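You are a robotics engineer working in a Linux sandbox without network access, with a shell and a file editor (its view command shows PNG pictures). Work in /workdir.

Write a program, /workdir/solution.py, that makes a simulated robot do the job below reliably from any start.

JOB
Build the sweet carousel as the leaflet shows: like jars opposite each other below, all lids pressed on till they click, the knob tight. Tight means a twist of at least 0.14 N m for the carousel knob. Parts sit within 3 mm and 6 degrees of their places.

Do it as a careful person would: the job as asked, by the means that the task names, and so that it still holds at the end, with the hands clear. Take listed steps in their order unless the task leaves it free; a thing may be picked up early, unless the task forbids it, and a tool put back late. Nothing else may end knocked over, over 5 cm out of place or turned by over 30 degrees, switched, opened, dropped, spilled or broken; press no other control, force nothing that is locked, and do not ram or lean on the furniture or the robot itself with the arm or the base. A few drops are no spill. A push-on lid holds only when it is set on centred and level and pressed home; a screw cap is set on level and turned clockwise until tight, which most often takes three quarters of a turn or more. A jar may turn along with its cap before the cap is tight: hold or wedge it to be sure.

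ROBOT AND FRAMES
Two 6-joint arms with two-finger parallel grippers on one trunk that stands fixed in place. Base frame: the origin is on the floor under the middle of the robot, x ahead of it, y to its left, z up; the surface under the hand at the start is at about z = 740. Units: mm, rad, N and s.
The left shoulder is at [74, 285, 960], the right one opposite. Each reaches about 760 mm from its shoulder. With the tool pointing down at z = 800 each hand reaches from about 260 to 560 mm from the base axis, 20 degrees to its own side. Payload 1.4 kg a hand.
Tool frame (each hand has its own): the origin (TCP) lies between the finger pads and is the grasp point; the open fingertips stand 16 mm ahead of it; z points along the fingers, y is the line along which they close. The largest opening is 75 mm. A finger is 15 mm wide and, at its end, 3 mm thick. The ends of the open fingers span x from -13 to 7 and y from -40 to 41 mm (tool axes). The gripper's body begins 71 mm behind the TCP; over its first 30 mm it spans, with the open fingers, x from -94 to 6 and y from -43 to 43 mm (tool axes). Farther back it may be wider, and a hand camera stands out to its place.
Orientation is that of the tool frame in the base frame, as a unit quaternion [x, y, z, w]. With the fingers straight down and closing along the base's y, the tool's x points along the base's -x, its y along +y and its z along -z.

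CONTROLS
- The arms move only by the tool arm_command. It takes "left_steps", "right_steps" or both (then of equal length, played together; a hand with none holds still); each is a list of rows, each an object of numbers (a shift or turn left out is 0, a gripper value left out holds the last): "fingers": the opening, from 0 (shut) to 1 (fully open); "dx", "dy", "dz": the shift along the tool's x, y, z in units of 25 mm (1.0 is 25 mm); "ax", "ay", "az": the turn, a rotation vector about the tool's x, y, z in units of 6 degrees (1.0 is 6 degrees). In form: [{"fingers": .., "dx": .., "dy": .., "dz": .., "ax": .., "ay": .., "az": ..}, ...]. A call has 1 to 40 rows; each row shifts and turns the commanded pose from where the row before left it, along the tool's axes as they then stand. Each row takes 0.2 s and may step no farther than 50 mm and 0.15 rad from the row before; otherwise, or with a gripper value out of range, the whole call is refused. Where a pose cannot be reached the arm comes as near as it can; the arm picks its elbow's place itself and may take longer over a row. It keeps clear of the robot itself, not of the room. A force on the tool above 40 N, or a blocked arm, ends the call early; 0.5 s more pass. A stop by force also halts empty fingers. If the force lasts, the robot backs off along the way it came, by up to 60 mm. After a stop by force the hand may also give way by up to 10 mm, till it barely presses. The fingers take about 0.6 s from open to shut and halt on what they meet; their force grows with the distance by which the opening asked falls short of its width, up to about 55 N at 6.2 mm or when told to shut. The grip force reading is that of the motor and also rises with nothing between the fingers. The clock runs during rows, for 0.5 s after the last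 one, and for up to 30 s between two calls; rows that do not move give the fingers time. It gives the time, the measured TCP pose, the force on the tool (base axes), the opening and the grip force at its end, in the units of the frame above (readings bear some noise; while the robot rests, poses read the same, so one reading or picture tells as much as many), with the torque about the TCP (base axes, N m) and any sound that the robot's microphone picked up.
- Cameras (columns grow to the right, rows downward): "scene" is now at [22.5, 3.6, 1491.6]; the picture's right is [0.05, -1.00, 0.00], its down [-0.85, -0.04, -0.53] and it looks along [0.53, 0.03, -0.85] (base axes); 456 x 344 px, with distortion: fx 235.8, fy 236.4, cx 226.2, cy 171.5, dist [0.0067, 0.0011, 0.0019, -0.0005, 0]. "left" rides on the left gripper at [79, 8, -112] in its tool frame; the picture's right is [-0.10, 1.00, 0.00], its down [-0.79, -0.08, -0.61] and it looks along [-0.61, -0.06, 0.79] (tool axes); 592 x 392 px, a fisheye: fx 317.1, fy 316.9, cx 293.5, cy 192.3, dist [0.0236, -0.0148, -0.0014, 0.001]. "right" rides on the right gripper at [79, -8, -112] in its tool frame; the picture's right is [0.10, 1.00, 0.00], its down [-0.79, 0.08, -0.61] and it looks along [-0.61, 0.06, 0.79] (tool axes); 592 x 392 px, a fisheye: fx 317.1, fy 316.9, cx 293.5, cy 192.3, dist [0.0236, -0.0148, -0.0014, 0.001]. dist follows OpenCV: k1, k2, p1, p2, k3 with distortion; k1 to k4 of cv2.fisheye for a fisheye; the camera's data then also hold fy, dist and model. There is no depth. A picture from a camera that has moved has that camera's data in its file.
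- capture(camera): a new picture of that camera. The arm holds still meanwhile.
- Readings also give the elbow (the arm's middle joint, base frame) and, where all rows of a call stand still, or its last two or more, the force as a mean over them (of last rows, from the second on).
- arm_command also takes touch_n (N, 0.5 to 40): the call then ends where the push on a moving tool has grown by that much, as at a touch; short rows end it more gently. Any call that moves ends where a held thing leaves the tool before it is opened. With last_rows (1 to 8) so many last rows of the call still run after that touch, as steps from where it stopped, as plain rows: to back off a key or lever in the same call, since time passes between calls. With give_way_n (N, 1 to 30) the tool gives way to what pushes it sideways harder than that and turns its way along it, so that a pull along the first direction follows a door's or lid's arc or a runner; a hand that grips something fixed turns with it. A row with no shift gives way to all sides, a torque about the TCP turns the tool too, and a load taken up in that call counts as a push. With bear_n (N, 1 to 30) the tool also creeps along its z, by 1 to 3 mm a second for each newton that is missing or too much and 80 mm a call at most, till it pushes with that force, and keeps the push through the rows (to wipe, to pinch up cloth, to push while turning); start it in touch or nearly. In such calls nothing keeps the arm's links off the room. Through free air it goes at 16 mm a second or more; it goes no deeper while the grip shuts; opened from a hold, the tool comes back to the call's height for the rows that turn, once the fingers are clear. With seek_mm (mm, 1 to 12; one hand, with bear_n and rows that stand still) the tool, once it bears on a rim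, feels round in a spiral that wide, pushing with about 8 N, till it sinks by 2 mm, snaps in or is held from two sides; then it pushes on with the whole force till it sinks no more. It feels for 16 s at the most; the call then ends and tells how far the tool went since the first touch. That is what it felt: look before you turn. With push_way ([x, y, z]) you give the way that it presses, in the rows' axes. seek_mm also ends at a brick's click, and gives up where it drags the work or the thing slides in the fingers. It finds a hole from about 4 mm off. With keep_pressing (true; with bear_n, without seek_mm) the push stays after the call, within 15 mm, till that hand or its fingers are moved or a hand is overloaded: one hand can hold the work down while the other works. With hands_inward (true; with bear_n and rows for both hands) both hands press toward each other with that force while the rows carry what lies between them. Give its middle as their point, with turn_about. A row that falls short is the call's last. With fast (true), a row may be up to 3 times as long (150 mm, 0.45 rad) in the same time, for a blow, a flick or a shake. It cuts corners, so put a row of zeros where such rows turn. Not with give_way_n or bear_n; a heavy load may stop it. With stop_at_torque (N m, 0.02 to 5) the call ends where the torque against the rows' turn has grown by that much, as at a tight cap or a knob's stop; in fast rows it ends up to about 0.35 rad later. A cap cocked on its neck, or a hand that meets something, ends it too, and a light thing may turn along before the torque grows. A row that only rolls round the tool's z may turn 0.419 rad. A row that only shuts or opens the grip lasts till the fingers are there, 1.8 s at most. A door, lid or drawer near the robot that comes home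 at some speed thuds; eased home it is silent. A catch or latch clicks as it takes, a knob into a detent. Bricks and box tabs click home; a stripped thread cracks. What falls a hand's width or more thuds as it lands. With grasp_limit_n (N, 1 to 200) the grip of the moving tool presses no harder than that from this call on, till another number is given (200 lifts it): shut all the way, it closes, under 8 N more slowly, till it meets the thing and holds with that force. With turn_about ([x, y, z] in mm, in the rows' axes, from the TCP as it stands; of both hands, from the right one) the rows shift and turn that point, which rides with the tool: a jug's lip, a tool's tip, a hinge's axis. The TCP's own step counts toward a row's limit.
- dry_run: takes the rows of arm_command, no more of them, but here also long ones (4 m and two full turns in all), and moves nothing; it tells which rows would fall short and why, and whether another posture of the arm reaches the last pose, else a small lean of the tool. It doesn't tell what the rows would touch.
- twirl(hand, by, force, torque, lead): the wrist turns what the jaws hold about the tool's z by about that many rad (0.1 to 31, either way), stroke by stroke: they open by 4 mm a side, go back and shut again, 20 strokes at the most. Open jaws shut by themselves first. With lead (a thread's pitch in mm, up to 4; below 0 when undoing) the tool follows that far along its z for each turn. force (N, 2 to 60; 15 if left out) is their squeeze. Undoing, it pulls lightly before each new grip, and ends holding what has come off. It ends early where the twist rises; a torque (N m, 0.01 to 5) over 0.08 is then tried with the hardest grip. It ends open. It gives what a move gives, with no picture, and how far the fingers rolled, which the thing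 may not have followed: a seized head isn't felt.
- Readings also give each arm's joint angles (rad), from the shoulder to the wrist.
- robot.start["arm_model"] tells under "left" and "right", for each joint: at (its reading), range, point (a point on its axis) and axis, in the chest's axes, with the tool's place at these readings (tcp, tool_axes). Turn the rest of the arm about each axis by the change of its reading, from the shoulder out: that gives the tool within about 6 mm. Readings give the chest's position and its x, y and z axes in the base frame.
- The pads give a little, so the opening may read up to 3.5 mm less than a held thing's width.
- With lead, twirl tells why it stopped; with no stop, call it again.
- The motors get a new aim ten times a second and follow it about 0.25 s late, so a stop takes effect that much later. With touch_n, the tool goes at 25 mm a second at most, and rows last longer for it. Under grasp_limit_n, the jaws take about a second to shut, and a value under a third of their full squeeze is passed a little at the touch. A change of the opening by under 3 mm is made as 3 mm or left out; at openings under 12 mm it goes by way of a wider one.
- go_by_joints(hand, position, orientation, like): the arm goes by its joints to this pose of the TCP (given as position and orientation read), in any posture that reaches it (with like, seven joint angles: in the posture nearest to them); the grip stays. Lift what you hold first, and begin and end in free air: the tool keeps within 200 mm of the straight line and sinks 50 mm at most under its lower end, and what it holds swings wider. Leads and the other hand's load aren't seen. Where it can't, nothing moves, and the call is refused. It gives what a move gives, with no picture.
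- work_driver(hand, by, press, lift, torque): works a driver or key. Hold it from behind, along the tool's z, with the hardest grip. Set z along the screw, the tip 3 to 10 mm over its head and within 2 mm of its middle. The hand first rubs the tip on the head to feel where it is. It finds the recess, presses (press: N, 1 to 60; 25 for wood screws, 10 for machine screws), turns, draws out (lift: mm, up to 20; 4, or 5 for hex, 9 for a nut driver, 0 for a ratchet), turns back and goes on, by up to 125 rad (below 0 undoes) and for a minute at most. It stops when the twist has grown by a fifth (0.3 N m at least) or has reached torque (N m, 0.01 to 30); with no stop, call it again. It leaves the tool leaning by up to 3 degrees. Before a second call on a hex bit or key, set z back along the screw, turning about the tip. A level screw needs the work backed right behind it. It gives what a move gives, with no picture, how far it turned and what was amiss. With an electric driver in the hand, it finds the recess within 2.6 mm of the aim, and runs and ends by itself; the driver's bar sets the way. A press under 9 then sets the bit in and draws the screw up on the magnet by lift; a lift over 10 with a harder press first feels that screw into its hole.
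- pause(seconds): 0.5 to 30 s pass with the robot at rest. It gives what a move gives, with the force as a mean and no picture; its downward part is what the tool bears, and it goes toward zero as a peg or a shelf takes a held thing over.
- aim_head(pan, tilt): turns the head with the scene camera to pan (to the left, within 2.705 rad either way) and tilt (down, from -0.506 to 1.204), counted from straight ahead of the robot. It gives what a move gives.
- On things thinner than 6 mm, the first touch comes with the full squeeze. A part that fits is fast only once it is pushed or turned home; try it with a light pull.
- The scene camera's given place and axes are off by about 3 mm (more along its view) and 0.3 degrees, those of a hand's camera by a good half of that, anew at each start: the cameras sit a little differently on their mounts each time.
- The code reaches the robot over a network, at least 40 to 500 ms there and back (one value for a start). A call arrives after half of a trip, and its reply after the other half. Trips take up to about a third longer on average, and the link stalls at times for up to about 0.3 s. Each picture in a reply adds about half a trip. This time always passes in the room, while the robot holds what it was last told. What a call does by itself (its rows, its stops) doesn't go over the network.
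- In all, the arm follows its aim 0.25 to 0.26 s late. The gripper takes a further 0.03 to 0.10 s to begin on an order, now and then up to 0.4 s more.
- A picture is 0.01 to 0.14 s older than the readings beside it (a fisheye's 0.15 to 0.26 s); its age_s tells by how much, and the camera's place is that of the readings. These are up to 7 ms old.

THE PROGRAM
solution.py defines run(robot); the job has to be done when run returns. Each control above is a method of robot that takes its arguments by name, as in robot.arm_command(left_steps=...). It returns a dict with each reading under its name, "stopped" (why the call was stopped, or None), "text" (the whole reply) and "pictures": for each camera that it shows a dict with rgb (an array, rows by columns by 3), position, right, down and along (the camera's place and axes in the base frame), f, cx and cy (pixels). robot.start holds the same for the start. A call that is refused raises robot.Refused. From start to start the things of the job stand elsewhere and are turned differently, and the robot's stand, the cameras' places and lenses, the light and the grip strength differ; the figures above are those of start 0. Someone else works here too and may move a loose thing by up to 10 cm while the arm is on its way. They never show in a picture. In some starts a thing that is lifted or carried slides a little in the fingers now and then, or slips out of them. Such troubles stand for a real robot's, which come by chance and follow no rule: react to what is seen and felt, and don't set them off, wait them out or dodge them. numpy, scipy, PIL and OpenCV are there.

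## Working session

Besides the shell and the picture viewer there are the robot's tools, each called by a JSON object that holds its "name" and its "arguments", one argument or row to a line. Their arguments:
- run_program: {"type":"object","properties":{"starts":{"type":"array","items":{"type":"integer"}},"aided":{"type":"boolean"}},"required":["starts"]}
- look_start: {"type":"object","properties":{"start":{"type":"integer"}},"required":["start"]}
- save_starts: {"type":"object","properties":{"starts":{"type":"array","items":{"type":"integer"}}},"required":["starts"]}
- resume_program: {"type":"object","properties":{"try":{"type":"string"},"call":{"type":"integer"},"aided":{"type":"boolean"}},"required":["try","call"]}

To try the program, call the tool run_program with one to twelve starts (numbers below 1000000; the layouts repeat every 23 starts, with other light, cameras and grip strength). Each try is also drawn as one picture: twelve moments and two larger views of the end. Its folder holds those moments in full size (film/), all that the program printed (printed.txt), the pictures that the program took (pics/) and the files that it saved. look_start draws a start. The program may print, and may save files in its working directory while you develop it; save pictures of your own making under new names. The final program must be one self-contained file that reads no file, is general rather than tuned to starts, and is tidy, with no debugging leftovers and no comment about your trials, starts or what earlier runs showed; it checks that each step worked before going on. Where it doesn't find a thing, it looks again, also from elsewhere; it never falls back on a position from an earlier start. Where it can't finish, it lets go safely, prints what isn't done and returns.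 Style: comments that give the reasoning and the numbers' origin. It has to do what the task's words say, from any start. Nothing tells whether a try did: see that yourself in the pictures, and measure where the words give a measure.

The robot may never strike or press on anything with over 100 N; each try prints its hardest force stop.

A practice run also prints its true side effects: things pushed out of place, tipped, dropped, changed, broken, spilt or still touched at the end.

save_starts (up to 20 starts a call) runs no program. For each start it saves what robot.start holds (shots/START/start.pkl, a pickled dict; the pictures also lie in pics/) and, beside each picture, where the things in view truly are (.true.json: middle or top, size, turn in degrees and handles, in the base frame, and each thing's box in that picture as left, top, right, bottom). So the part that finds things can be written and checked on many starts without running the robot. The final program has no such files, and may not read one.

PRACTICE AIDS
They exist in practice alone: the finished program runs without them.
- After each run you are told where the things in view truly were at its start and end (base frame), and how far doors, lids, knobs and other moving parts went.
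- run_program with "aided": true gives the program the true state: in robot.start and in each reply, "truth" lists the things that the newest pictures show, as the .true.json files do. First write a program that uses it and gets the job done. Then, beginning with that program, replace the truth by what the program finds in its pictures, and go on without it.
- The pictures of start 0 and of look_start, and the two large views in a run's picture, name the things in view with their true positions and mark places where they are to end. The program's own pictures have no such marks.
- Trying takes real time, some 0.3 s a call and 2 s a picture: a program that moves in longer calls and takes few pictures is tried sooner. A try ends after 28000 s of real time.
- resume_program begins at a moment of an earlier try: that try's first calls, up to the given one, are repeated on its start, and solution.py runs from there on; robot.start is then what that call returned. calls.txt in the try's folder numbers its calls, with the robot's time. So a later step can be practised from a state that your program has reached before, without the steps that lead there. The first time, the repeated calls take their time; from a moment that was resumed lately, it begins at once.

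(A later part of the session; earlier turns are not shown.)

View /workdir/v/a.png

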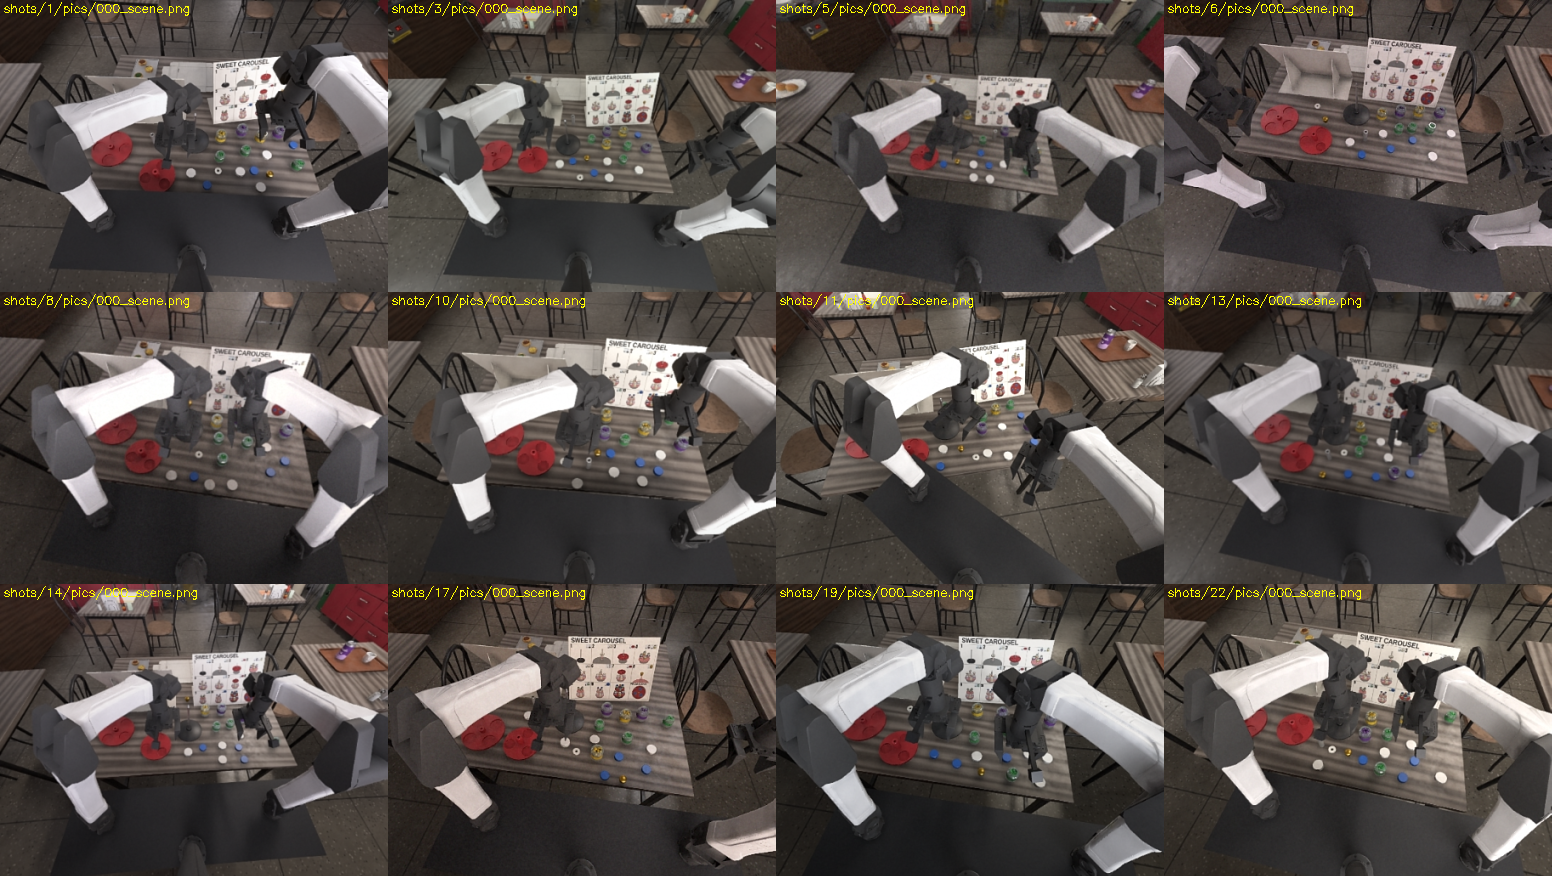

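```bash
cd /workdir; wc -l src/*.py dev/*.py; cat build.sh; cat src/a_base.py src/b_parts.py
```

```text
   153 src/a_base.py
   187 src/b_parts.py
   207 src/c_vision.py
   205 src/d_arm.py
   179 src/e_world.py
   112 src/f_plan.py
   143 src/g_hands.py
    19 dev/an1.py
     9 dev/an2.py
    62 dev/an3.py
    15 dev/an4.py
    16 dev/an5.py
    28 dev/an6.py
    15 dev/an7.py
   161 dev/ba.py
    34 dev/kinfit.py
    26 dev/replay0.py
    10 dev/t1.py
     4 dev/t2.py
    45 dev/t3.py
    21 dev/t4.py
    29 dev/t5.py
    21 dev/t6.py
    13 dev/t7.py
    45 dev/t_servo.py
    51 dev/tap.py
    44 dev/vis0.py
    16 dev/x1.py
    22 dev/x2.py
    25 dev/x3.py
    67 dev/xbase.py
    32 dev/xp.py
  2016 total
#!/bin/bash
# build.sh [tail]: joins the modules; with a tail, the development harness is added
cd /workdir; cat src/*.py > solution.py
if [ -n "$1" ]; then cat dev/tap.py dev/xp.py dev/$1.py >> solution.py; fi
python -m py_compile solution.py && wc -l solution.py
"""Builds the sweet carousel in the order of its leaflet.

The arms' readings are several millimetres and degrees off, while the holes leave well under a millimetre of play.
So one Kalman filter holds the errors of both arms and all cameras together with the pose of every part, and each
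picture refines it through the parts' edges. Every step is planned from that filter and checked in a new picture.
Units are mm, rad and N; a pose is a 4x4 matrix in the base frame.
"""
import itertools
from collections import namedtuple

import cv2
import numpy as np
from scipy.spatial.transform import Rotation

TABLE = 740.0
UP = np.array([0.0, 0.0, 1.0])
DEG = np.pi / 180


class Trouble(Exception):
    """A step did not work; the text says what was seen or felt."""


# ---------------------------------------------------------------- geometry

def turn(axis, angle):
    """Rotation matrix about the x (0), y (1) or z (2) axis."""
    c, s = np.cos(angle), np.sin(angle)
    i, j = (axis + 1) % 3, (axis + 2) % 3
    R = np.eye(3)
    R[i, i], R[i, j], R[j, i], R[j, j] = c, -s, s, c
    return R


def frame(p=(0, 0, 0), R=None):
    T = np.eye(4)
    T[:3, 3] = p
    if R is not None:
        T[:3, :3] = R
    return T


def invert(T):
    return frame(-T[:3, 3] @ T[:3, :3], T[:3, :3].T)


def apply(T, points):
    return np.asarray(points, float) @ T[:3, :3].T + T[:3, 3]


def nudge(step):
    """The pose change for three shifts followed by a rotation vector."""
    return frame(step[:3], cv2.Rodrigues(np.array(step[3:], float))[0])


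def rotvec(R):
    return Rotation.from_matrix(R).as_rotvec()


def adjoint(T):
    """Takes a small motion in the axes of T to the same motion about the base origin."""
    A = np.zeros((6, 6))
    A[:3, :3] = A[3:, 3:] = T[:3, :3]
    A[:3, 3:] = np.cross(T[:3, 3], T[:3, :3].T).T
    return A


def shifted(T, by):
    return frame(T[:3, 3] + by, T[:3, :3])


def level(T):
    """T turned by the least angle that stands its z axis upright."""
    axis = np.cross(T[:3, 2], UP)
    return frame(T[:3, 3], nudge(np.r_[0, 0, 0, unit(axis) * tilt(T)])[:3, :3] @ T[:3, :3])


def tilt(T):
    return np.arccos(np.clip(T[2, 2], -1, 1))


def unit(v):
    return v / (np.linalg.norm(v, axis=-1, keepdims=True) + 1e-12)


def ray(angle):
    """Level unit vectors at these bearings."""
    return np.stack([np.cos(angle), np.sin(angle), np.zeros_like(angle, dtype=float)], -1)


def bearing(v):
    return np.arctan2(v[..., 1], v[..., 0])


def apart(a, b):
    return np.hypot(a[..., 0] - b[..., 0], a[..., 1] - b[..., 1])


def wrap(angle, period=2 * np.pi):
    return (angle + period / 2) % period - period / 2


def attitude(heading, lean):
    """Tool axes with the fingers closing level, tipped from straight down by lean toward the bearing heading."""
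    return turn(2, heading) @ turn(1, np.pi - lean)


# ---------------------------------------------------------------- kinematics
# The link lengths and joint ranges are those of robot.start["arm_model"]; the left arm mirrors the right one.

SIDE = {"left": -1, "right": 1}
UPPER_ARM, FOREARM, ELBOW_OFFSET, WRIST = 263.9, 244.7, 60.0, 71.8
FLANGE_TO_TCP = np.array([43.9, 0.0, 168.5])
Q_LOW = np.array([-2.58, -1.535, 0.035, -1.535, 0.035, -2.059])
Q_HIGH = np.array([3.02, 2.059, 3.054, 1.535, 3.106, 2.059])


def shoulder(hand):
    return np.array([60.0, -300.0 * SIDE[hand], 960.0])


def forward(hand, q):
    """The tool pose, and a point on each joint's axis with the direction of that axis."""
    m = SIDE[hand]
    R1 = turn(2, m * q[0])
    R2, R3, R4 = (R1 @ turn(1, a) for a in np.cumsum(q[1:4]))
    R5 = R4 @ turn(0, m * (q[4] - np.pi / 2))
    R6 = R5 @ turn(2, m * q[5])
    points = np.cumsum([shoulder(hand), 20.2 * R1[:, 0], UPPER_ARM * R2[:, 2],
                        R3 @ [-ELBOW_OFFSET, 0, FOREARM], WRIST * R4[:, 2], np.zeros(3)], 0)
    axes = np.array([m * UP, R1[:, 1], R1[:, 1], R1[:, 1], m * R4[:, 0], m * R5[:, 2]])
    return frame(points[5] + R6 @ FLANGE_TO_TCP, R6), points, axes


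def inverse(hand, T):
    """Joint angles with the elbow up; beyond the arm's length they give the stretched arm."""
    m = SIDE[hand]
    w = apply(T, -FLANGE_TO_TCP) - shoulder(hand)
    A = turn(2, -bearing(w)) @ T[:3, :3]
    pitch = np.arctan2(A[0, 2], A[2, 2]) % (2 * np.pi)
    r = np.hypot(w[0], w[1]) - 20.2 - WRIST * np.sin(pitch)
    z = w[2] - WRIST * np.cos(pitch)
    a, b = UPPER_ARM, np.hypot(ELBOW_OFFSET, FOREARM)
    bend = np.arccos(np.clip((r * r + z * z - a * a - b * b) / (2 * a * b), -1, 1))
    q2 = np.arctan2(r, z) - np.arctan2(b * np.sin(bend), a + b * np.cos(bend))
    q3 = bend + np.arctan2(ELBOW_OFFSET, FOREARM)
    return np.array([m * bearing(w), q2, q3, pitch - q2 - q3,
                     np.pi / 2 - m * np.arcsin(np.clip(A[1, 2], -1, 1)), m * np.arctan2(A[1, 0], A[1, 1])])


def joint_torques(points, axes, at, force):
    """Torques (N m) that a force at a point puts on the joints."""
    return (np.cross(at - points, force) * axes).sum(1) / 1000


# ---------------------------------------------------------------- the parts of the kit
# Sizes were measured in close pictures. A part's own frame has its origin in the middle of its underside.

# An edge is a circle (or the pair of side lines of a cylinder) across which a mix of the colour channels falls.
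MIXES = dict(light=(1 / 3, 1 / 3, 1 / 3), dark=(-1 / 3, -1 / 3, -1 / 3), red=(1, -1, 0), shade=(1, 0, 0),
             yellow=(.5, .5, -1), green=(-.5, 1, -.5), purple=(0, -1, 1), blue=(-1, 0, 1), brass=(1, 0, -1),
             either=(0, 0, 0))
Edge = namedtuple("Edge", "form mix radius z z_top middle", defaults=(0.0, (0.0, 0.0)))

# solids: cylinders (radius, bottom, top). grip: the radius where it is taken, and the height of the fingertips then.
# patch: radius and height of a spot that shows the part's colour; tint: that spot's hue range (degrees), least
# saturation and range of brightness, all relative to the table top. weight: N. pockets: their places on a tier.
Kind = namedtuple("Kind", "count solids edges grip patch tint weight pockets", defaults=((),))


def tier(radius, hub_top, pockets, circle, pocket_radius, grip_height, weight):
    places = [circle * ray(2 * np.pi * i / pockets)[:2] for i in range(pockets)]
    edges = [Edge("top", "red", radius, 10), Edge("bottom", "red", radius, 0), Edge("hole", "shade", 5.1, hub_top)]
    edges += [Edge("hole", "shade", pocket_radius, 9.4, middle=place) for place in places]
    return Kind(1, [(radius, 0, 10), (13, 10, hub_top)], edges, (13, grip_height), (30, 10),
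                (335, 375, .4, .6, 3), weight, places)


def jar(count, mix, hues, radius, height, label, weight):
    edges = [Edge("low", mix, radius, label[0]), Edge("high", mix, radius, label[1]), Edge("sides", mix, radius, *label)]
    return Kind(count, [(radius, 0, height - 11), (radius - 6, height - 11, height)], edges,
                (radius, .45 * height), (radius, np.mean(label)), (*hues, .2, .5, 3.5), weight)


def disc(mix, radius, height):
    return [Edge("top", mix, radius, height), Edge("bottom", mix, radius, 0), Edge("sides", mix, radius, 0, height)]


KINDS = {
    "foot": Kind(1, [(75, 0, 10), (13, 10, 35), (5, 35, 221)],
                 [Edge("top", "dark", 73.95, 8.4), Edge("bottom", "dark", 73.95, 0), Edge("sides", "either", 5, 120, 205),
                  Edge("sides", "either", 4, 207, 221)],
                 None, (50, 10), (0, 360, 0, .2, .95), 0),
    "washer": Kind(1, [(16, 0, 8)], disc("light", 15.9, 8) + [Edge("crease", "light", 16.1, 8), Edge("hole", "light", 5.4, 8)],
                   (16, 1.5), (11, 8), (0, 360, 0, 1.5, 9), 0.1),
    "large tier": tier(97.6, 30, 4, 64.0, 28.2, 13, 2.0),
    "grape jar": jar(2, "purple", (240, 290), 27, 69, (21.7, 40.7), 1.0),
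    "lemon jar": jar(2, "yellow", (42, 75), 27, 69, (21.7, 40.7), 1.0),
    "white lid": Kind(4, [(22, 0, 15)], [Edge("top", "light", 21.35, 15), Edge("crease", "light", 21.9, 13.8),
                                         Edge("bottom", "light", 22, 0), Edge("sides", "light", 22, 0, 14)],
                      (22, 3), (0, 15), (0, 360, 0, 1.5, 9), 0.1),
    "sleeve": Kind(1, [(11, 0, 75)], [Edge("rim", "light", 11, 75), Edge("hole", "light", 5.3, 75), Edge("sides", "either", 11, 0, 75),
                                      Edge("bottom", "either", 11, 0)],
                   (11, 45), (8, 75), (0, 360, 0, .9, 9), 0.5),
    "small tier": tier(81.8, 60, 3, 53.1, 24.2, 30, 1.5),
    "knob": Kind(1, [(8.3, 0, 17), (13.5, 17, 32)],
                 [Edge("dome", "brass", 13.3, 28.7, 33.7), Edge("bottom", "brass", 13.3, 17.5), Edge("sides", "brass", 13.3, 17.5, 29),
                  Edge("bottom", "brass", 8.2, 0), Edge("sides", "brass", 8.2, 0, 17)],
                 (13.5, 15), (5, 28), (25, 60, .4, .4, 4), 0.5),
    "mint jar": jar(3, "green", (115, 170), 23, 57, (17.4, 32.7), 0.7),
    "blue lid": Kind(3, [(19, 0, 14.5)], disc("blue", 18.6, 14.4), (19, 3), (0, 14.4), (205, 238, .35, .8, 5), 0.1),
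}

Outline = namedtuple("Outline", "points along outward mix length edge")


def outline(kind, eye):
    """Points on the edges of a part that show from the place eye, all in the part's own frame."""
    pieces = []
    for index, edge in enumerate(KINDS[kind].edges):
        if edge.form == "sides":
            n = max(2, int((edge.z_top - edge.z) / 5))
            graze = np.arccos(min(1, edge.radius / (np.hypot(eye[0], eye[1]) + 1e-9)))
            out = np.repeat(ray(bearing(eye) + np.array([graze, -graze])), n, 0)
            points = edge.radius * out + np.outer(np.tile(np.linspace(edge.z, edge.z_top, n + 2)[1:-1], 2), UP)
            along, shows, length = 0 * out + UP, np.full(2 * n, graze > 1), (edge.z_top - edge.z) / (n + 1)
        else:
            n = int(np.clip(1.6 * edge.radius, 14, 90))
            out = ray(2 * np.pi * (np.arange(n) + .5) / n)
            points = edge.radius * out + [*edge.middle, edge.z]
            along, length = np.cross(UP, out), 2 * np.pi * edge.radius / n
            view = unit(eye - points)
            side, face = (view * out).sum(1), view[:, 2]
            if edge.form == "dome":
                # The silhouette of a flattened half ball climbs its far side until the surface faces across the view.
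                rise = np.arctan2(-side * (edge.z_top - edge.z), face * edge.radius)[:, None]
                points = edge.radius * np.cos(rise) * out + (edge.z + (edge.z_top - edge.z) * np.sin(rise)) * UP
            # A rim is a silhouette where just one of the two surfaces that meet in it faces the camera.
            shows, out = {"top": ((side * face < 0) & (abs(side) > .05), out + UP),
                          "bottom": ((side * face > 0) & (abs(side) > .12), out - UP),
                          "dome": ((side < -.1) & (face > .05), out + UP),
                          "crease": ((side > .2) & (face > .15), out),
                          "rim": (face > .25, out),
                          "hole": (face > .25, -out),
                          "low": (side > .2, 0 * out - UP),
                          "high": (side > .2, 0 * out + UP)}[edge.form]
        k = shows.sum()
        pieces.append((points[shows], along[shows], out[shows], np.tile(np.float32(MIXES[edge.mix]), (k, 1)),
                       np.full(k, length), np.full(k, index)))
    return Outline(*map(np.concatenate, zip(*pieces)))


# ---------------------------------------------------------------- what is believed, and how firmly

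class Belief:
    """An error-state Kalman filter. Each owner holds its own best values and takes corrections through correct()."""

    def __init__(self):
        self.cov = np.zeros((0, 0))
        self.owners = []

    def add(self, owner, spread):
        n, k = len(self.cov), len(spread)
        self.cov = np.pad(self.cov, (0, k))
        self.owners.append(owner)
        owner.states = slice(n, n + k)
        self.loosen(owner, spread)

    def loosen(self, owner, spread):
        self.cov[owner.states, owner.states] += np.diag(np.square(spread))

    def replace(self, states, mapping):
        """The errors of these states become the given linear mapping of all errors."""
        self.cov[states] = mapping @ self.cov
        self.cov[:, states] = self.cov @ mapping.T

    def learn(self, mapping, information, pull):
        """Takes in a measurement of mapping @ errors; pull is its information times the measured value."""
        spread = self.cov @ mapping.T
        gain = spread @ np.linalg.inv(np.eye(len(pull)) + information @ mapping @ spread)
        self.cov -= gain @ information @ spread.T
        self.cov = (self.cov + self.cov.T) / 2
        change = gain @ pull
        for owner in self.owners:
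            owner.correct(change[owner.states])


class Node:
    """A frame that hangs on a parent (None: on the base frame), with six errors along and about its own axes."""

    def __init__(self, belief, parent, local, spread):
        self.belief, self.parent, self.local = belief, parent, local
        belief.add(self, spread)

    def pose(self):
        return self.parent.pose() @ self.local if self.parent else self.local

    def place(self):
        return self.pose()[:3, 3]

    def motion(self):
        """How each error moves this frame, as a motion about the base origin."""
        J = self.parent.motion() if self.parent else np.zeros((6, len(self.belief.cov)))
        J[:, self.states] += adjoint(self.pose())
        return J

    def motion_against(self, other):
        """How each error moves this frame against another one, in this frame's axes."""
        return adjoint(invert(self.pose())) @ (self.motion() - (other.motion() if other else 0))

    def correct(self, change):
        self.local = self.local @ nudge(change)

    def hang(self, parent, pose, kept, spread):
        """Hangs the frame on a new parent at this pose. kept (6x6) says which of its errors remain."""
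        mapping = kept @ self.motion_against(parent)
        self.parent, self.local = parent, invert(parent.pose()) @ pose if parent else pose
        self.belief.replace(self.states, mapping)
        self.belief.loosen(self, spread)

    def reset(self, parent, local, spread):
        """Hangs the frame on a parent anew and forgets what was known of it."""
        self.hang(parent, parent.pose() @ local if parent else local, np.zeros((6, 6)), spread)


def play(across, up=0.0, tipped=0.0, spun=0.0):
    """The spread of a part's six errors, from mm and degrees."""
    return np.array([across, across, up, tipped * DEG, tipped * DEG, spun * DEG])


class Part(Node):
    def __init__(self, belief, name, local, spread):
        super().__init__(belief, None, local, spread)
        self.name, self.kind = name, KINDS[name]
        self.fitted = False     # in its place on the carousel
        self.sighting = None    # how it matched the newest picture; None if it was hidden there
        self.lost = False       # clearly missing from where it was believed to be

    def loose(self):
        return self.parent is None and not self.fitted
```

```bash
cd /workdir; cat src/c_vision.py src/d_arm.py
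```

```text
# ---------------------------------------------------------------- pictures

def camera_frame(picture):
    u, _, v = np.linalg.svd(np.array([picture["right"], picture["down"], picture["along"]], float).T)
    return frame(picture["position"], u @ v)


class Shot:
    """One picture with its lens. blocked marks the pixels that the camera's own gripper covers."""

    def __init__(self, picture, camera):
        self.camera = camera
        self.image = np.asarray(picture["rgb"], np.float32)
        self.focal = np.array([picture["f"], picture.get("fy", picture["f"])])
        self.centre = np.array([picture["cx"], picture["cy"]])
        self.lens = np.r_[picture.get("dist", ()), np.zeros(5)]
        self.fisheye = picture.get("model") == "fisheye"
        self.size = np.array(self.image.shape[1::-1])
        self.blocked = np.zeros(self.image.shape[:2], np.uint8)
        smooth = cv2.GaussianBlur(self.image, (0, 0), 1.3 if self.fisheye else .8)
        self.slopes = [cv2.Sobel(smooth, cv2.CV_32F, 1 - i, i) / 8 for i in (0, 1)]

    def pixels(self, X):
        """Pixels of points given in the camera's frame (OpenCV's two lens models)."""
        k = self.lens
        if self.fisheye:
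            r = np.hypot(X[..., 0], X[..., 1]) + 1e-9
            t = np.arctan2(r, X[..., 2])
            flat = X[..., :2] * (t * np.polyval([k[3], k[2], k[1], k[0], 1], t * t) / r)[..., None]
        else:
            x, y = (X[..., i] / np.maximum(X[..., 2], 1e-3) for i in (0, 1))
            r2 = x * x + y * y
            grow = np.polyval([k[4], k[1], k[0], 1], r2)
            flat = np.stack([x * grow + 2 * k[2] * x * y + k[3] * (r2 + 2 * x * x),
                             y * grow + 2 * k[3] * x * y + k[2] * (r2 + 2 * y * y)], -1)
        return flat * self.focal + self.centre

    def project(self, points):
        return self.pixels(apply(invert(self.camera.pose()), points))

    def shows(self, uv, fingers_too=True):
        inside = ((uv > 3) & (uv < self.size - 4)).all(-1)
        u, v = np.moveaxis(np.clip(uv, 0, self.size - 1).astype(int), -1, 0)
        return inside & (self.blocked[v, u] < (1 if fingers_too else 2))

    @staticmethod
    def sample(image, uv):
        flat = np.pad(uv.reshape(-1, 2), ((0, -(uv.size // 2) % 256), (0, 0))).astype(np.float32).reshape(-1, 256, 2)
        values = cv2.remap(image, flat, None, cv2.INTER_CUBIC, borderMode=cv2.BORDER_REPLICATE)
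        return values.reshape(-1, 3)[:uv.size // 2].reshape(*uv.shape[:-1], 3)

    def trace(self, T, line):
        """For an outline at pose T: its pixels, their outward normals, the length of edge (px) that each stands for,
        and how each pixel moves (2x6) with the part's six errors."""
        to_camera = invert(self.camera.pose()) @ T
        X = apply(to_camera, line.points)
        uv = self.pixels(X)
        rate = np.stack([self.pixels(X + .1 * axis) - uv for axis in to_camera[:3, :3].T], -1) / .1
        tangent, outward = (np.einsum("nij,nj->ni", rate, v) for v in (line.along, line.outward))
        normal = unit(tangent[:, ::-1] * [1, -1])
        normal *= np.sign((normal * outward).sum(1))[:, None]
        rate = np.concatenate([rate, np.cross(line.points[:, None], rate)], -1)
        return np.where(X[:, 2:] > 20, uv, -99), normal, np.linalg.norm(tangent, axis=1) * line.length, rate

    def edge_strength(self, uv, normal, mix):
        """From -1 to 1: how well the picture's slope at each pixel suits an edge with this normal."""
        across = -sum(self.sample(self.slopes[i], uv) * normal[..., i:i + 1] for i in (0, 1))
        # Slopes of 10 grey levels a pixel are clear edges; an edge of unknown sign counts for less.
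        return np.where(mix.any(-1), np.tanh((across * mix).sum(-1) / 10), np.tanh(abs(across).mean(-1) / 10) - .3)

    def edge_offsets(self, uv, normal, mix, reach):
        """How far along its normal each edge point truly lies (px, to a tenth or so), and the contrast there."""
        steps = np.arange(-reach - 1, reach + 1.01, .5)
        across = uv[:, None] + steps[:, None] * normal[:, None]
        profile = sum(self.sample(self.image, across + k * (normal[:, ::-1] * [1, -1])[:, None]) for k in (-1, 0, 1)) / 3
        fall = profile[:, :-4] + profile[:, 1:-3] - profile[:, 3:-1] - profile[:, 4:]
        fall = np.where(mix.any(1)[:, None], (fall * mix[:, None]).sum(2), abs(fall).mean(2))
        steps = steps[2:-2]
        peak = (fall[:, 1:-1] >= fall[:, :-2]) & (fall[:, 1:-1] > fall[:, 2:])
        i = 1 + np.argmax(np.where(peak, fall[:, 1:-1], -1) * np.exp(-(steps[1:-1] / reach) ** 2), 1)
        rows = np.arange(len(i))
        a, b, c = (fall[rows, i + k] for k in (-1, 0, 1))
        return steps[i] + np.clip(.25 * (a - c) / np.minimum(a - 2 * b + c, -1e-3), -.5, .5), b * peak[rows, i - 1]


def hidden(eye, points, parts, balls):
    """Which points are hidden from the eye by the solids of these parts or by these balls (x, y, z, radius)."""
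    distance = np.linalg.norm(points - eye, axis=1)[:, None]
    ways = (points - eye) / distance
    along = ways @ (balls[:, :3] - eye).T
    miss = ((balls[:, :3] - eye) ** 2).sum(1) - along ** 2
    covered = ((miss < balls[:, 3] ** 2) & (along > 0) & (along < distance)).any(1)
    for part, T, margin in parts:
        e, d = (eye - T[:3, 3]) @ T[:3, :3], ways @ T[:3, :3] + 1e-9
        radius, bottom, top = (np.array(part.kind.solids) + [margin, -margin, margin]).T
        a, b = (d[:, :2] ** 2).sum(1)[:, None], (d[:, :2] @ e[:2])[:, None]
        root = b * b - a * (e[:2] @ e[:2] - radius ** 2)
        half = np.sqrt(np.maximum(root, 0))
        caps = np.sort([(bottom - e[2]) / d[:, 2:], (top - e[2]) / d[:, 2:]], 0)
        enter, leave = np.maximum((-b - half) / a, caps[0]), np.minimum((half - b) / a, caps[1])
        covered |= ((root > 0) & (enter < leave) & (leave > 0) & (enter < distance - 3)).any(1)
    return covered


# step: the part's six errors; share: the part of the visible outline that was found; length: of that outline (px).
Sighting = namedtuple("Sighting", "step information pull share length surprise")


def fit_outline(shot, T, line, cov, held=False):
    """Fits an outline, believed at pose T with covariance cov, to the picture. None if too little of it shows."""

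    def solve(information, pull):
        return cov @ np.linalg.solve(np.eye(6) + information @ cov, pull)

    uv, normal, length, rate = shot.trace(T, line)
    shows = shot.shows(uv, not held)
    if shows.sum() < 10 or length[shows].sum() < 16:
        return None

    # First the outline is tried on a grid of poses, up to three standard deviations along each way in which its
    # errors move it across itself. The grid is 1.5 px fine, or coarser if that would take over 4000 poses.
    some = np.flatnonzero(shows)[::1 + shows.sum() // 70]
    variances, ways = np.linalg.eigh(cov)
    root = ways * np.sqrt(np.maximum(variances, 0))
    _, sizes, modes = np.linalg.svd(np.einsum("ni,nij->nj", normal[some], rate[some]) @ root / np.sqrt(len(some)))
    counts = next(n for n in (np.floor(3 * sizes / fine) for fine in 1.5 * 1.2 ** np.arange(60)) if (2 * n + 1).prod() < 4000)
    tries = np.stack(np.meshgrid(*(np.arange(-n, n + 1) * 3 / (n + .5) for n in counts)), -1).reshape(-1, 6)
    odds = (tries ** 2).sum(1)
    steps = tries[odds < 13] @ modes @ root.T
    tried = uv[some] + np.einsum("nij,hj->hni", rate[some], steps)
    score = (shot.edge_strength(tried, normal[some], line.mix[some]) * shot.shows(tried, not held)).mean(1)
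    step = steps[np.argmax(score - .012 * odds[odds < 13])]

    # Then each edge point looks for its edge, in ever narrower strips, and the pose follows by least squares.
    for reach in (6, 4, 3, 2, 2) if shot.fisheye else (3, 2, 2):
        uv, normal, length, rate = shot.trace(T @ nudge(step), line)
        shows = shot.shows(uv, not held)
        if shows.sum() < 10:
            return None
        offset, contrast = shot.edge_offsets(uv[shows], normal[shows], line.mix[shows], reach)
        rows = np.einsum("ni,nij->nj", normal[shows], rate[shows])
        signed = line.mix[shows].any(1)
        # Points scatter by about 0.4 px, and those nearer than 3 px to each other share their noise.
        weight = (np.clip(contrast / 30, 0, 1) ** 2 * np.minimum(length[shows] / 3, 1) * np.where(signed, 1, .4)
                  / (1 + (offset / (reach / 3)) ** 2) ** 2 / .4 ** 2)
        # Blur and sharpening make a whole outline look up to 0.2 px too wide or narrow; that is averaged out.
        weights = np.diag(weight) - np.outer(weight, weight) / (weight.sum() + 1 / .2 ** 2)
        information, pull = rows.T @ weights @ rows, rows.T @ weights @ (offset + rows @ step)
        # No single picture is trusted beyond the accuracy of the part's model.
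        damping = np.linalg.inv(np.eye(6) + information * play(.15, .15, .3, .2) ** 2)
        information, pull = damping @ information, damping @ pull
        step = solve(information, pull)
    counted = length[shows] * np.where(signed, 1, .3)
    found = (abs(offset) < 1) & (contrast > 10)
    surprise = step @ (pull - information @ step)
    return Sighting(step, information, pull, counted[found].sum() / counted.sum(), counted.sum(), surprise)


def best_spin(shot, T, name, visible):
    """The turn about its axis at which a tier's pockets suit the picture best, and by how much it beats the rest."""
    turns = np.arange(-np.pi, np.pi, 2 * DEG) / len(KINDS[name].pockets) * 1.0
    scores = []
    for angle in turns[::2]:
        pose = T @ frame(R=turn(2, angle))
        line = visible(pose)
        uv, normal, _, _ = shot.trace(pose, line)
        pockets = shot.shows(uv) & (line.edge > 2)
        scores.append(shot.edge_strength(uv[pockets], normal[pockets], line.mix[pockets]).sum() if pockets.any() else 0)
    return turns[::2][np.argmax(scores)], max(scores) - np.median(scores)


def tinted(colours, tint):
    """Which of these colours (relative to the table top's) suit a kind's tint."""
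    hue, saturation, value = cv2.cvtColor(np.float32(np.maximum(colours, 0))[None], cv2.COLOR_RGB2HSV)[0].T
    first, last, least, darkest, brightest = tint
    # Kinds without a colour of their own must be nearly grey.
    right = ((hue - first) % 360 <= last - first) & (saturation > least) if least else saturation < .33
    return right & (value > darkest) & (value < brightest)


def candidates(shot, name, places, table_colour):
    """Those of the places on the table at which the picture shows the colour and outline of this kind, best first."""
    kind, eye = KINDS[name], shot.camera.pose()[:3, 3]
    toward = ray(bearing(eye - places))
    uv = shot.project(places + kind.patch[0] * toward + kind.patch[1] * UP)
    places = places[shot.shows(uv) & tinted(shot.sample(shot.image, uv) / table_colour, kind.tint)]
    if not len(places):
        return []
    # The parts are round, so one outline, turned toward the camera, does for all places.
    line = outline(name, np.array([np.median(apart(places, eye)), 0, eye[2] - TABLE]))
    some = np.flatnonzero((line.edge < 3) & line.mix.any(1))
    some = some[::1 + len(some) // 40]
    if len(some) < 6:
        return []
    turns = Rotation.from_rotvec(np.outer(bearing(eye - places), UP)).as_matrix()
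    uv, ahead, outside = (shot.project(places[:, None] + np.einsum("gij,nj->gni", turns, (line.points + by)[some]))
                          for by in (0, .2 * line.along, .2 * line.outward))
    normal = unit((ahead - uv)[..., ::-1] * [1, -1])
    normal *= np.sign((normal * (outside - uv)).sum(-1))[..., None]
    score = (shot.edge_strength(uv, normal, line.mix[some]) * shot.shows(uv)).mean(1)
    best = []
    while len(best) < kind.count + 6 and score.max() > .2:
        best.append((score.max(), places[score.argmax()]))
        score[apart(places, best[-1][1]) < 1.5 * kind.solids[0][0] + 5] = 0
    return best


# ---------------------------------------------------------------- an arm

FULL_OPENING = 75.0
# The joints are springs (N m / rad) with dry friction, so each stops short of its command by a dead band (rad).
STIFFNESS = np.array([80, 80, 80, 8, 8, 8.0])
DEAD_BAND = np.array([3.5, 11, 10, 7, 4.5, 5]) / 1000
# Mean and spread of the error model: the stand's shift (mm) and tilt; each joint's zero; the links' bending per N m
# at joints 2 to 5; each joint's backlash; and a small rest in each joint that changes as the arm moves on.
ARM_ERRORS = np.r_[np.zeros(12), .001, .002, .006, .004, np.full(6, -.001), np.zeros(6)]
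ARM_SPREADS = np.r_[6, 4, 4, .012, .018, .005, np.full(6, .035), .003, .003, .006, .008, np.full(6, .0015), np.full(6, .0015)]


def blob(middle, radius=0.0, half_height=0.0, rounding=0.0):
    """Everything that can collide is an upright cylinder with a rounded skin; a ball is one of no size."""
    return [*middle, radius, half_height, rounding]


def gaps(a, b):
    """The distance between each of the blobs a and each of the blobs b; below zero where they overlap."""
    a, b = a[:, None], b[None]
    across = apart(a, b) - a[..., 3] - b[..., 3]
    up = abs(a[..., 2] - b[..., 2]) - a[..., 4] - b[..., 4]
    return (np.hypot(np.maximum(across, 0), np.maximum(up, 0)) + np.minimum(np.maximum(across, up), 0)
            - a[..., 5] - b[..., 5])


def finger_balls():
    """One finger, its inner face at y = 0: a wedge 15 mm wide and 3 thick at its end, 70 wide and 22 thick at its root."""
    balls = []
    for z in (14.5, 6, -3, -13, -25, -39, -54):
        r = np.interp(z, (-55, 14.5), (11, 1.5))
        near, far = 7 - r, np.interp(z, (-62, -43, -11, 15), (-66, -52, -31, -8.6)) + r
        balls += [(x, r, z, r) for x in np.linspace(near, far, 3 if z > -10 else 4)]
    return np.array(balls)


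FINGER = finger_balls()
# The gripper's body as the task gives it, and the motor behind it.
BODY = np.array([(x, y, -80, 15) for x in (-79, -56, -32, -9) for y in (-28, 0, 28)]
                + [(x, y, -67, 4) for x in (-90, -44, 2) for y in (-39, -13, 13, 39)]
                + [(-44, 0, -125, 40), (-44, 0, -168, 42)] + [(x, 0, -125, 9) for x in (10, 30, 50)], float)


class Arm:
    """Knows where its tool truly is, as far as the belief does, and moves it there."""

    def __init__(self, robot, belief, hand):
        self.robot, self.belief, self.hand = robot, belief, hand
        self.errors = ARM_ERRORS.copy()
        belief.add(self, ARM_SPREADS)
        self.held = None
        self.sense = np.zeros(6)            # which way each joint last moved, from -1 to 1
        self.dead_band, self.bias = DEAD_BAND.copy(), np.zeros(6)
        self.q = None
        self.read(robot.start)
        self.command, self.aim = self.q.copy(), self.read_pose
        self.mount = invert(self.read_pose) @ camera_frame(robot.start["pictures"][hand])
        self.camera = Node(belief, self, self.mount, play(1.6, 2, .2, .2))
        self.body = np.vstack([BODY, [*apply(self.mount, [0, 0, -6]), 20]])

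    def read(self, reply):
        self.read_pose = frame(reply[self.hand + "_position"],
                               Rotation.from_quat(reply[self.hand + "_orientation"]).as_matrix())
        self.opening = reply[self.hand + "_gripper_width"]
        self.force = np.array(reply[self.hand + "_force"])
        self.set_joints(inverse(self.hand, self.read_pose))

    def set_joints(self, q):
        if self.q is not None:
            # The model's small rest is forgotten over a third of a radian of joint travel.
            kept, rest = np.exp(-np.linalg.norm(q - self.q) / .35), slice(self.states.stop - 6, self.states.stop)
            self.errors[-6:] *= kept
            self.belief.replace(rest, kept * np.eye(len(self.belief.cov))[rest])
            self.belief.cov[rest, rest] += np.diag((1 - kept ** 2) * ARM_SPREADS[-6:] ** 2)
        self.q, self.known = q, None

    def correct(self, change):
        self.errors += change
        self.known = None

    def load(self, q, force=(0, 0, 0)):
        """Joint torques from the weight of what is held and from a further force on the tool."""
        T, points, axes = forward(self.hand, q)
        weight = self.held.kind.weight if self.held else 0
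        return joint_torques(points, axes, apply(T, [0, 0, 8]), force - weight * UP)

    def effects(self, q):
        """How the true joint angles depend on the errors that follow the stand's."""
        T, points, axes = forward(self.hand, q)
        torque = self.load(q)
        # Rough weights (N) of the upper arm, forearm, wrist and gripper, each borne by the joints before it.
        for joints, at, weight in ((2, points[1:3].mean(0), 15), (3, points[2:4].mean(0), 10),
                                   (4, points[4], 9), (5, points[5] + 80 * T[:3, 2], 7)):
            torque[:joints] += joint_torques(points, axes, at, -weight * UP)[:joints]
        return np.hstack([np.eye(6), np.diag(torque)[:, 1:5], np.diag(self.sense), np.eye(6)])

    def stand(self):
        return frame(shoulder(self.hand)) @ nudge(self.errors[:6]) @ frame(-shoulder(self.hand))

    def pose(self):
        if self.known is None:
            self.known = self.stand() @ forward(self.hand, self.q + self.effects(self.q) @ self.errors[6:])[0]
        return self.known

    def motion(self):
        effects = self.effects(self.q)
        _, points, axes = forward(self.hand, self.q + effects @ self.errors[6:])
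        J = np.zeros((6, len(self.belief.cov)))
        J[:, self.states] = np.hstack([adjoint(frame(shoulder(self.hand))),
                                       adjoint(self.stand()) @ np.vstack([np.cross(points, axes).T, axes.T]) @ effects])
        return J

    def joints_for(self, T):
        """The joint readings at which the tool truly stands at T."""
        q = inverse(self.hand, invert(self.stand()) @ T)
        return q - self.effects(q) @ self.errors[6:]

    def room_in_joints(self, T):
        """How far (rad) the joints stay from their stops at T. An elbow within 0.3 rad of straight counts as one."""
        q = inverse(self.hand, invert(self.stand()) @ T) - self.errors[6:12]
        return min((q - Q_LOW).min(), (Q_HIGH - q).min(), q[2] - .54)

    def balls(self, T, opening):
        """The fingers and the rest of the arm as balls (x, y, z, radius), with the tool at T."""
        fingers = np.vstack([(FINGER + [0, opening / 2, 0, 0]) * [1, side, 1, 1] for side in (1, -1)])
        _, points, _ = forward(self.hand, inverse(self.hand, T))
        links = [(*(points[i] + u * (points[i + 1] - points[i])), 48) for i in (1, 2) for u in (.25, .5, .75, 1)]
        fingers, body = (np.c_[apply(T, b[:, :3]), b[:, 3]] for b in (fingers, self.body))
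        return fingers, np.vstack([body, links])

    def send(self, commands, opening=None, **options):
        """Plays these joint commands, one a row, as steps of the commanded pose."""
        for first in range(0, len(commands), 40):
            rows = []
            for self.command in commands[first:first + 40]:
                goal = forward(self.hand, self.command)[0]
                step = invert(self.aim) @ goal
                # A row may hold 50 mm and 0.15 rad.
                n = int(max(np.linalg.norm(step[:3, 3]) / 49, np.linalg.norm(rotvec(step[:3, :3])) / .147)) + 1
                piece = rotvec(step[:3, :3]) / n
                for i in range(n):
                    shift = step[:3, 3] @ nudge(np.r_[0, 0, 0, i * piece])[:3, :3] / n
                    rows.append(dict(zip(("dx", "dy", "dz", "ax", "ay", "az"), np.r_[shift / 25, piece / (6 * DEG)].tolist())))
                self.aim = goal
            if opening is not None:
                rows[0]["fingers"] = float(np.clip(opening / FULL_OPENING, 0, 1))
            for start in range(0, len(rows), 40):
                reply = self.robot.arm_command(**{self.hand + "_steps": rows[start:start + 40]}, **options)
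                self.read(reply)
                if reply["stopped"]:
                    self.command, self.aim = self.q.copy(), self.read_pose
                    self.sense[:] = 0
                    raise Trouble(f"the {self.hand} arm was stopped: {reply['stopped']}")
        return reply

    def follow(self, poses, opening=None, free=True, rest=1, **options):
        """Moves through these true tool poses, commanding each joint ahead by its dead band and by its give under
        the load. What is still missing after a move in free air improves those allowances."""
        # A row that only moves the fingers lasts till they are there.
        commands, before = [] if opening is None else [self.command], self.q
        for T in poses:
            q = self.joints_for(T)
            self.sense = np.clip(self.sense + (q - before) / .003, -1, 1)
            commands.append(q + self.bias + self.dead_band * self.sense - self.load(q) / STIFFNESS)
            before = q
        reply = self.send(commands + commands[-1:] * rest, opening, **options)
        if free:
            missing = before - self.q
            self.bias += np.where(abs(missing) > .02, .8, .3) * missing
            self.dead_band = np.clip(self.dead_band + .12 * np.clip(missing, -.01, .01) * self.sense, 0, 2 * DEAD_BAND)
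        return reply

    def move(self, T, step=12, **options):
        """A straight move that starts and ends gently, with rows of this many mm at the most."""
        start = self.pose()
        return self.follow(eased(lambda u: between(start, T, u), start, T, step), **options)

    def bearing_down(self, newtons):
        """How far each joint must be commanded ahead for the tool to press straight down with this force."""
        T, points, axes = forward(self.hand, self.q)
        return joint_torques(points, axes, apply(T, [0, 0, 8]), -newtons * UP) / STIFFNESS

    def grip(self, opening, **options):
        return self.send([self.command] * 2, opening, **options)


def between(A, B, u):
    return frame(A[:3, 3] + u * (B[:3, 3] - A[:3, 3]), A[:3, :3] @ nudge(np.r_[0, 0, 0, u * rotvec(A[:3, :3].T @ B[:3, :3])])[:3, :3])


def eased(path, A, B, step):
    """Poses along path(0..1) from A to B on a cosine's pace; a radian of turning counts as 300 mm."""
    length = max(np.linalg.norm(B[:3, 3] - A[:3, 3]), 300 * np.linalg.norm(rotvec(A[:3, :3].T @ B[:3, :3])))
    n = max(3, int(np.ceil(1.57 * length / step)))
    return [path(u) for u in (1 - np.cos(np.pi * np.arange(1, n + 1) / n)) / 2]


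def swung(hand, A, B, u):
    """The pose at the share u of a swing about the shoulder from A to B; it stays in reach where both ends are."""
    hub = frame(shoulder(hand))
    a, b = (bearing(T[:3, 3] - hub[:3, 3]) for T in (A, B))
    flat_a, flat_b = (frame(R=turn(2, -angle)) @ invert(hub) @ T for angle, T in ((a, A), (b, B)))
    return hub @ frame(R=turn(2, a + u * (b - a))) @ between(flat_a, flat_b, u)
```

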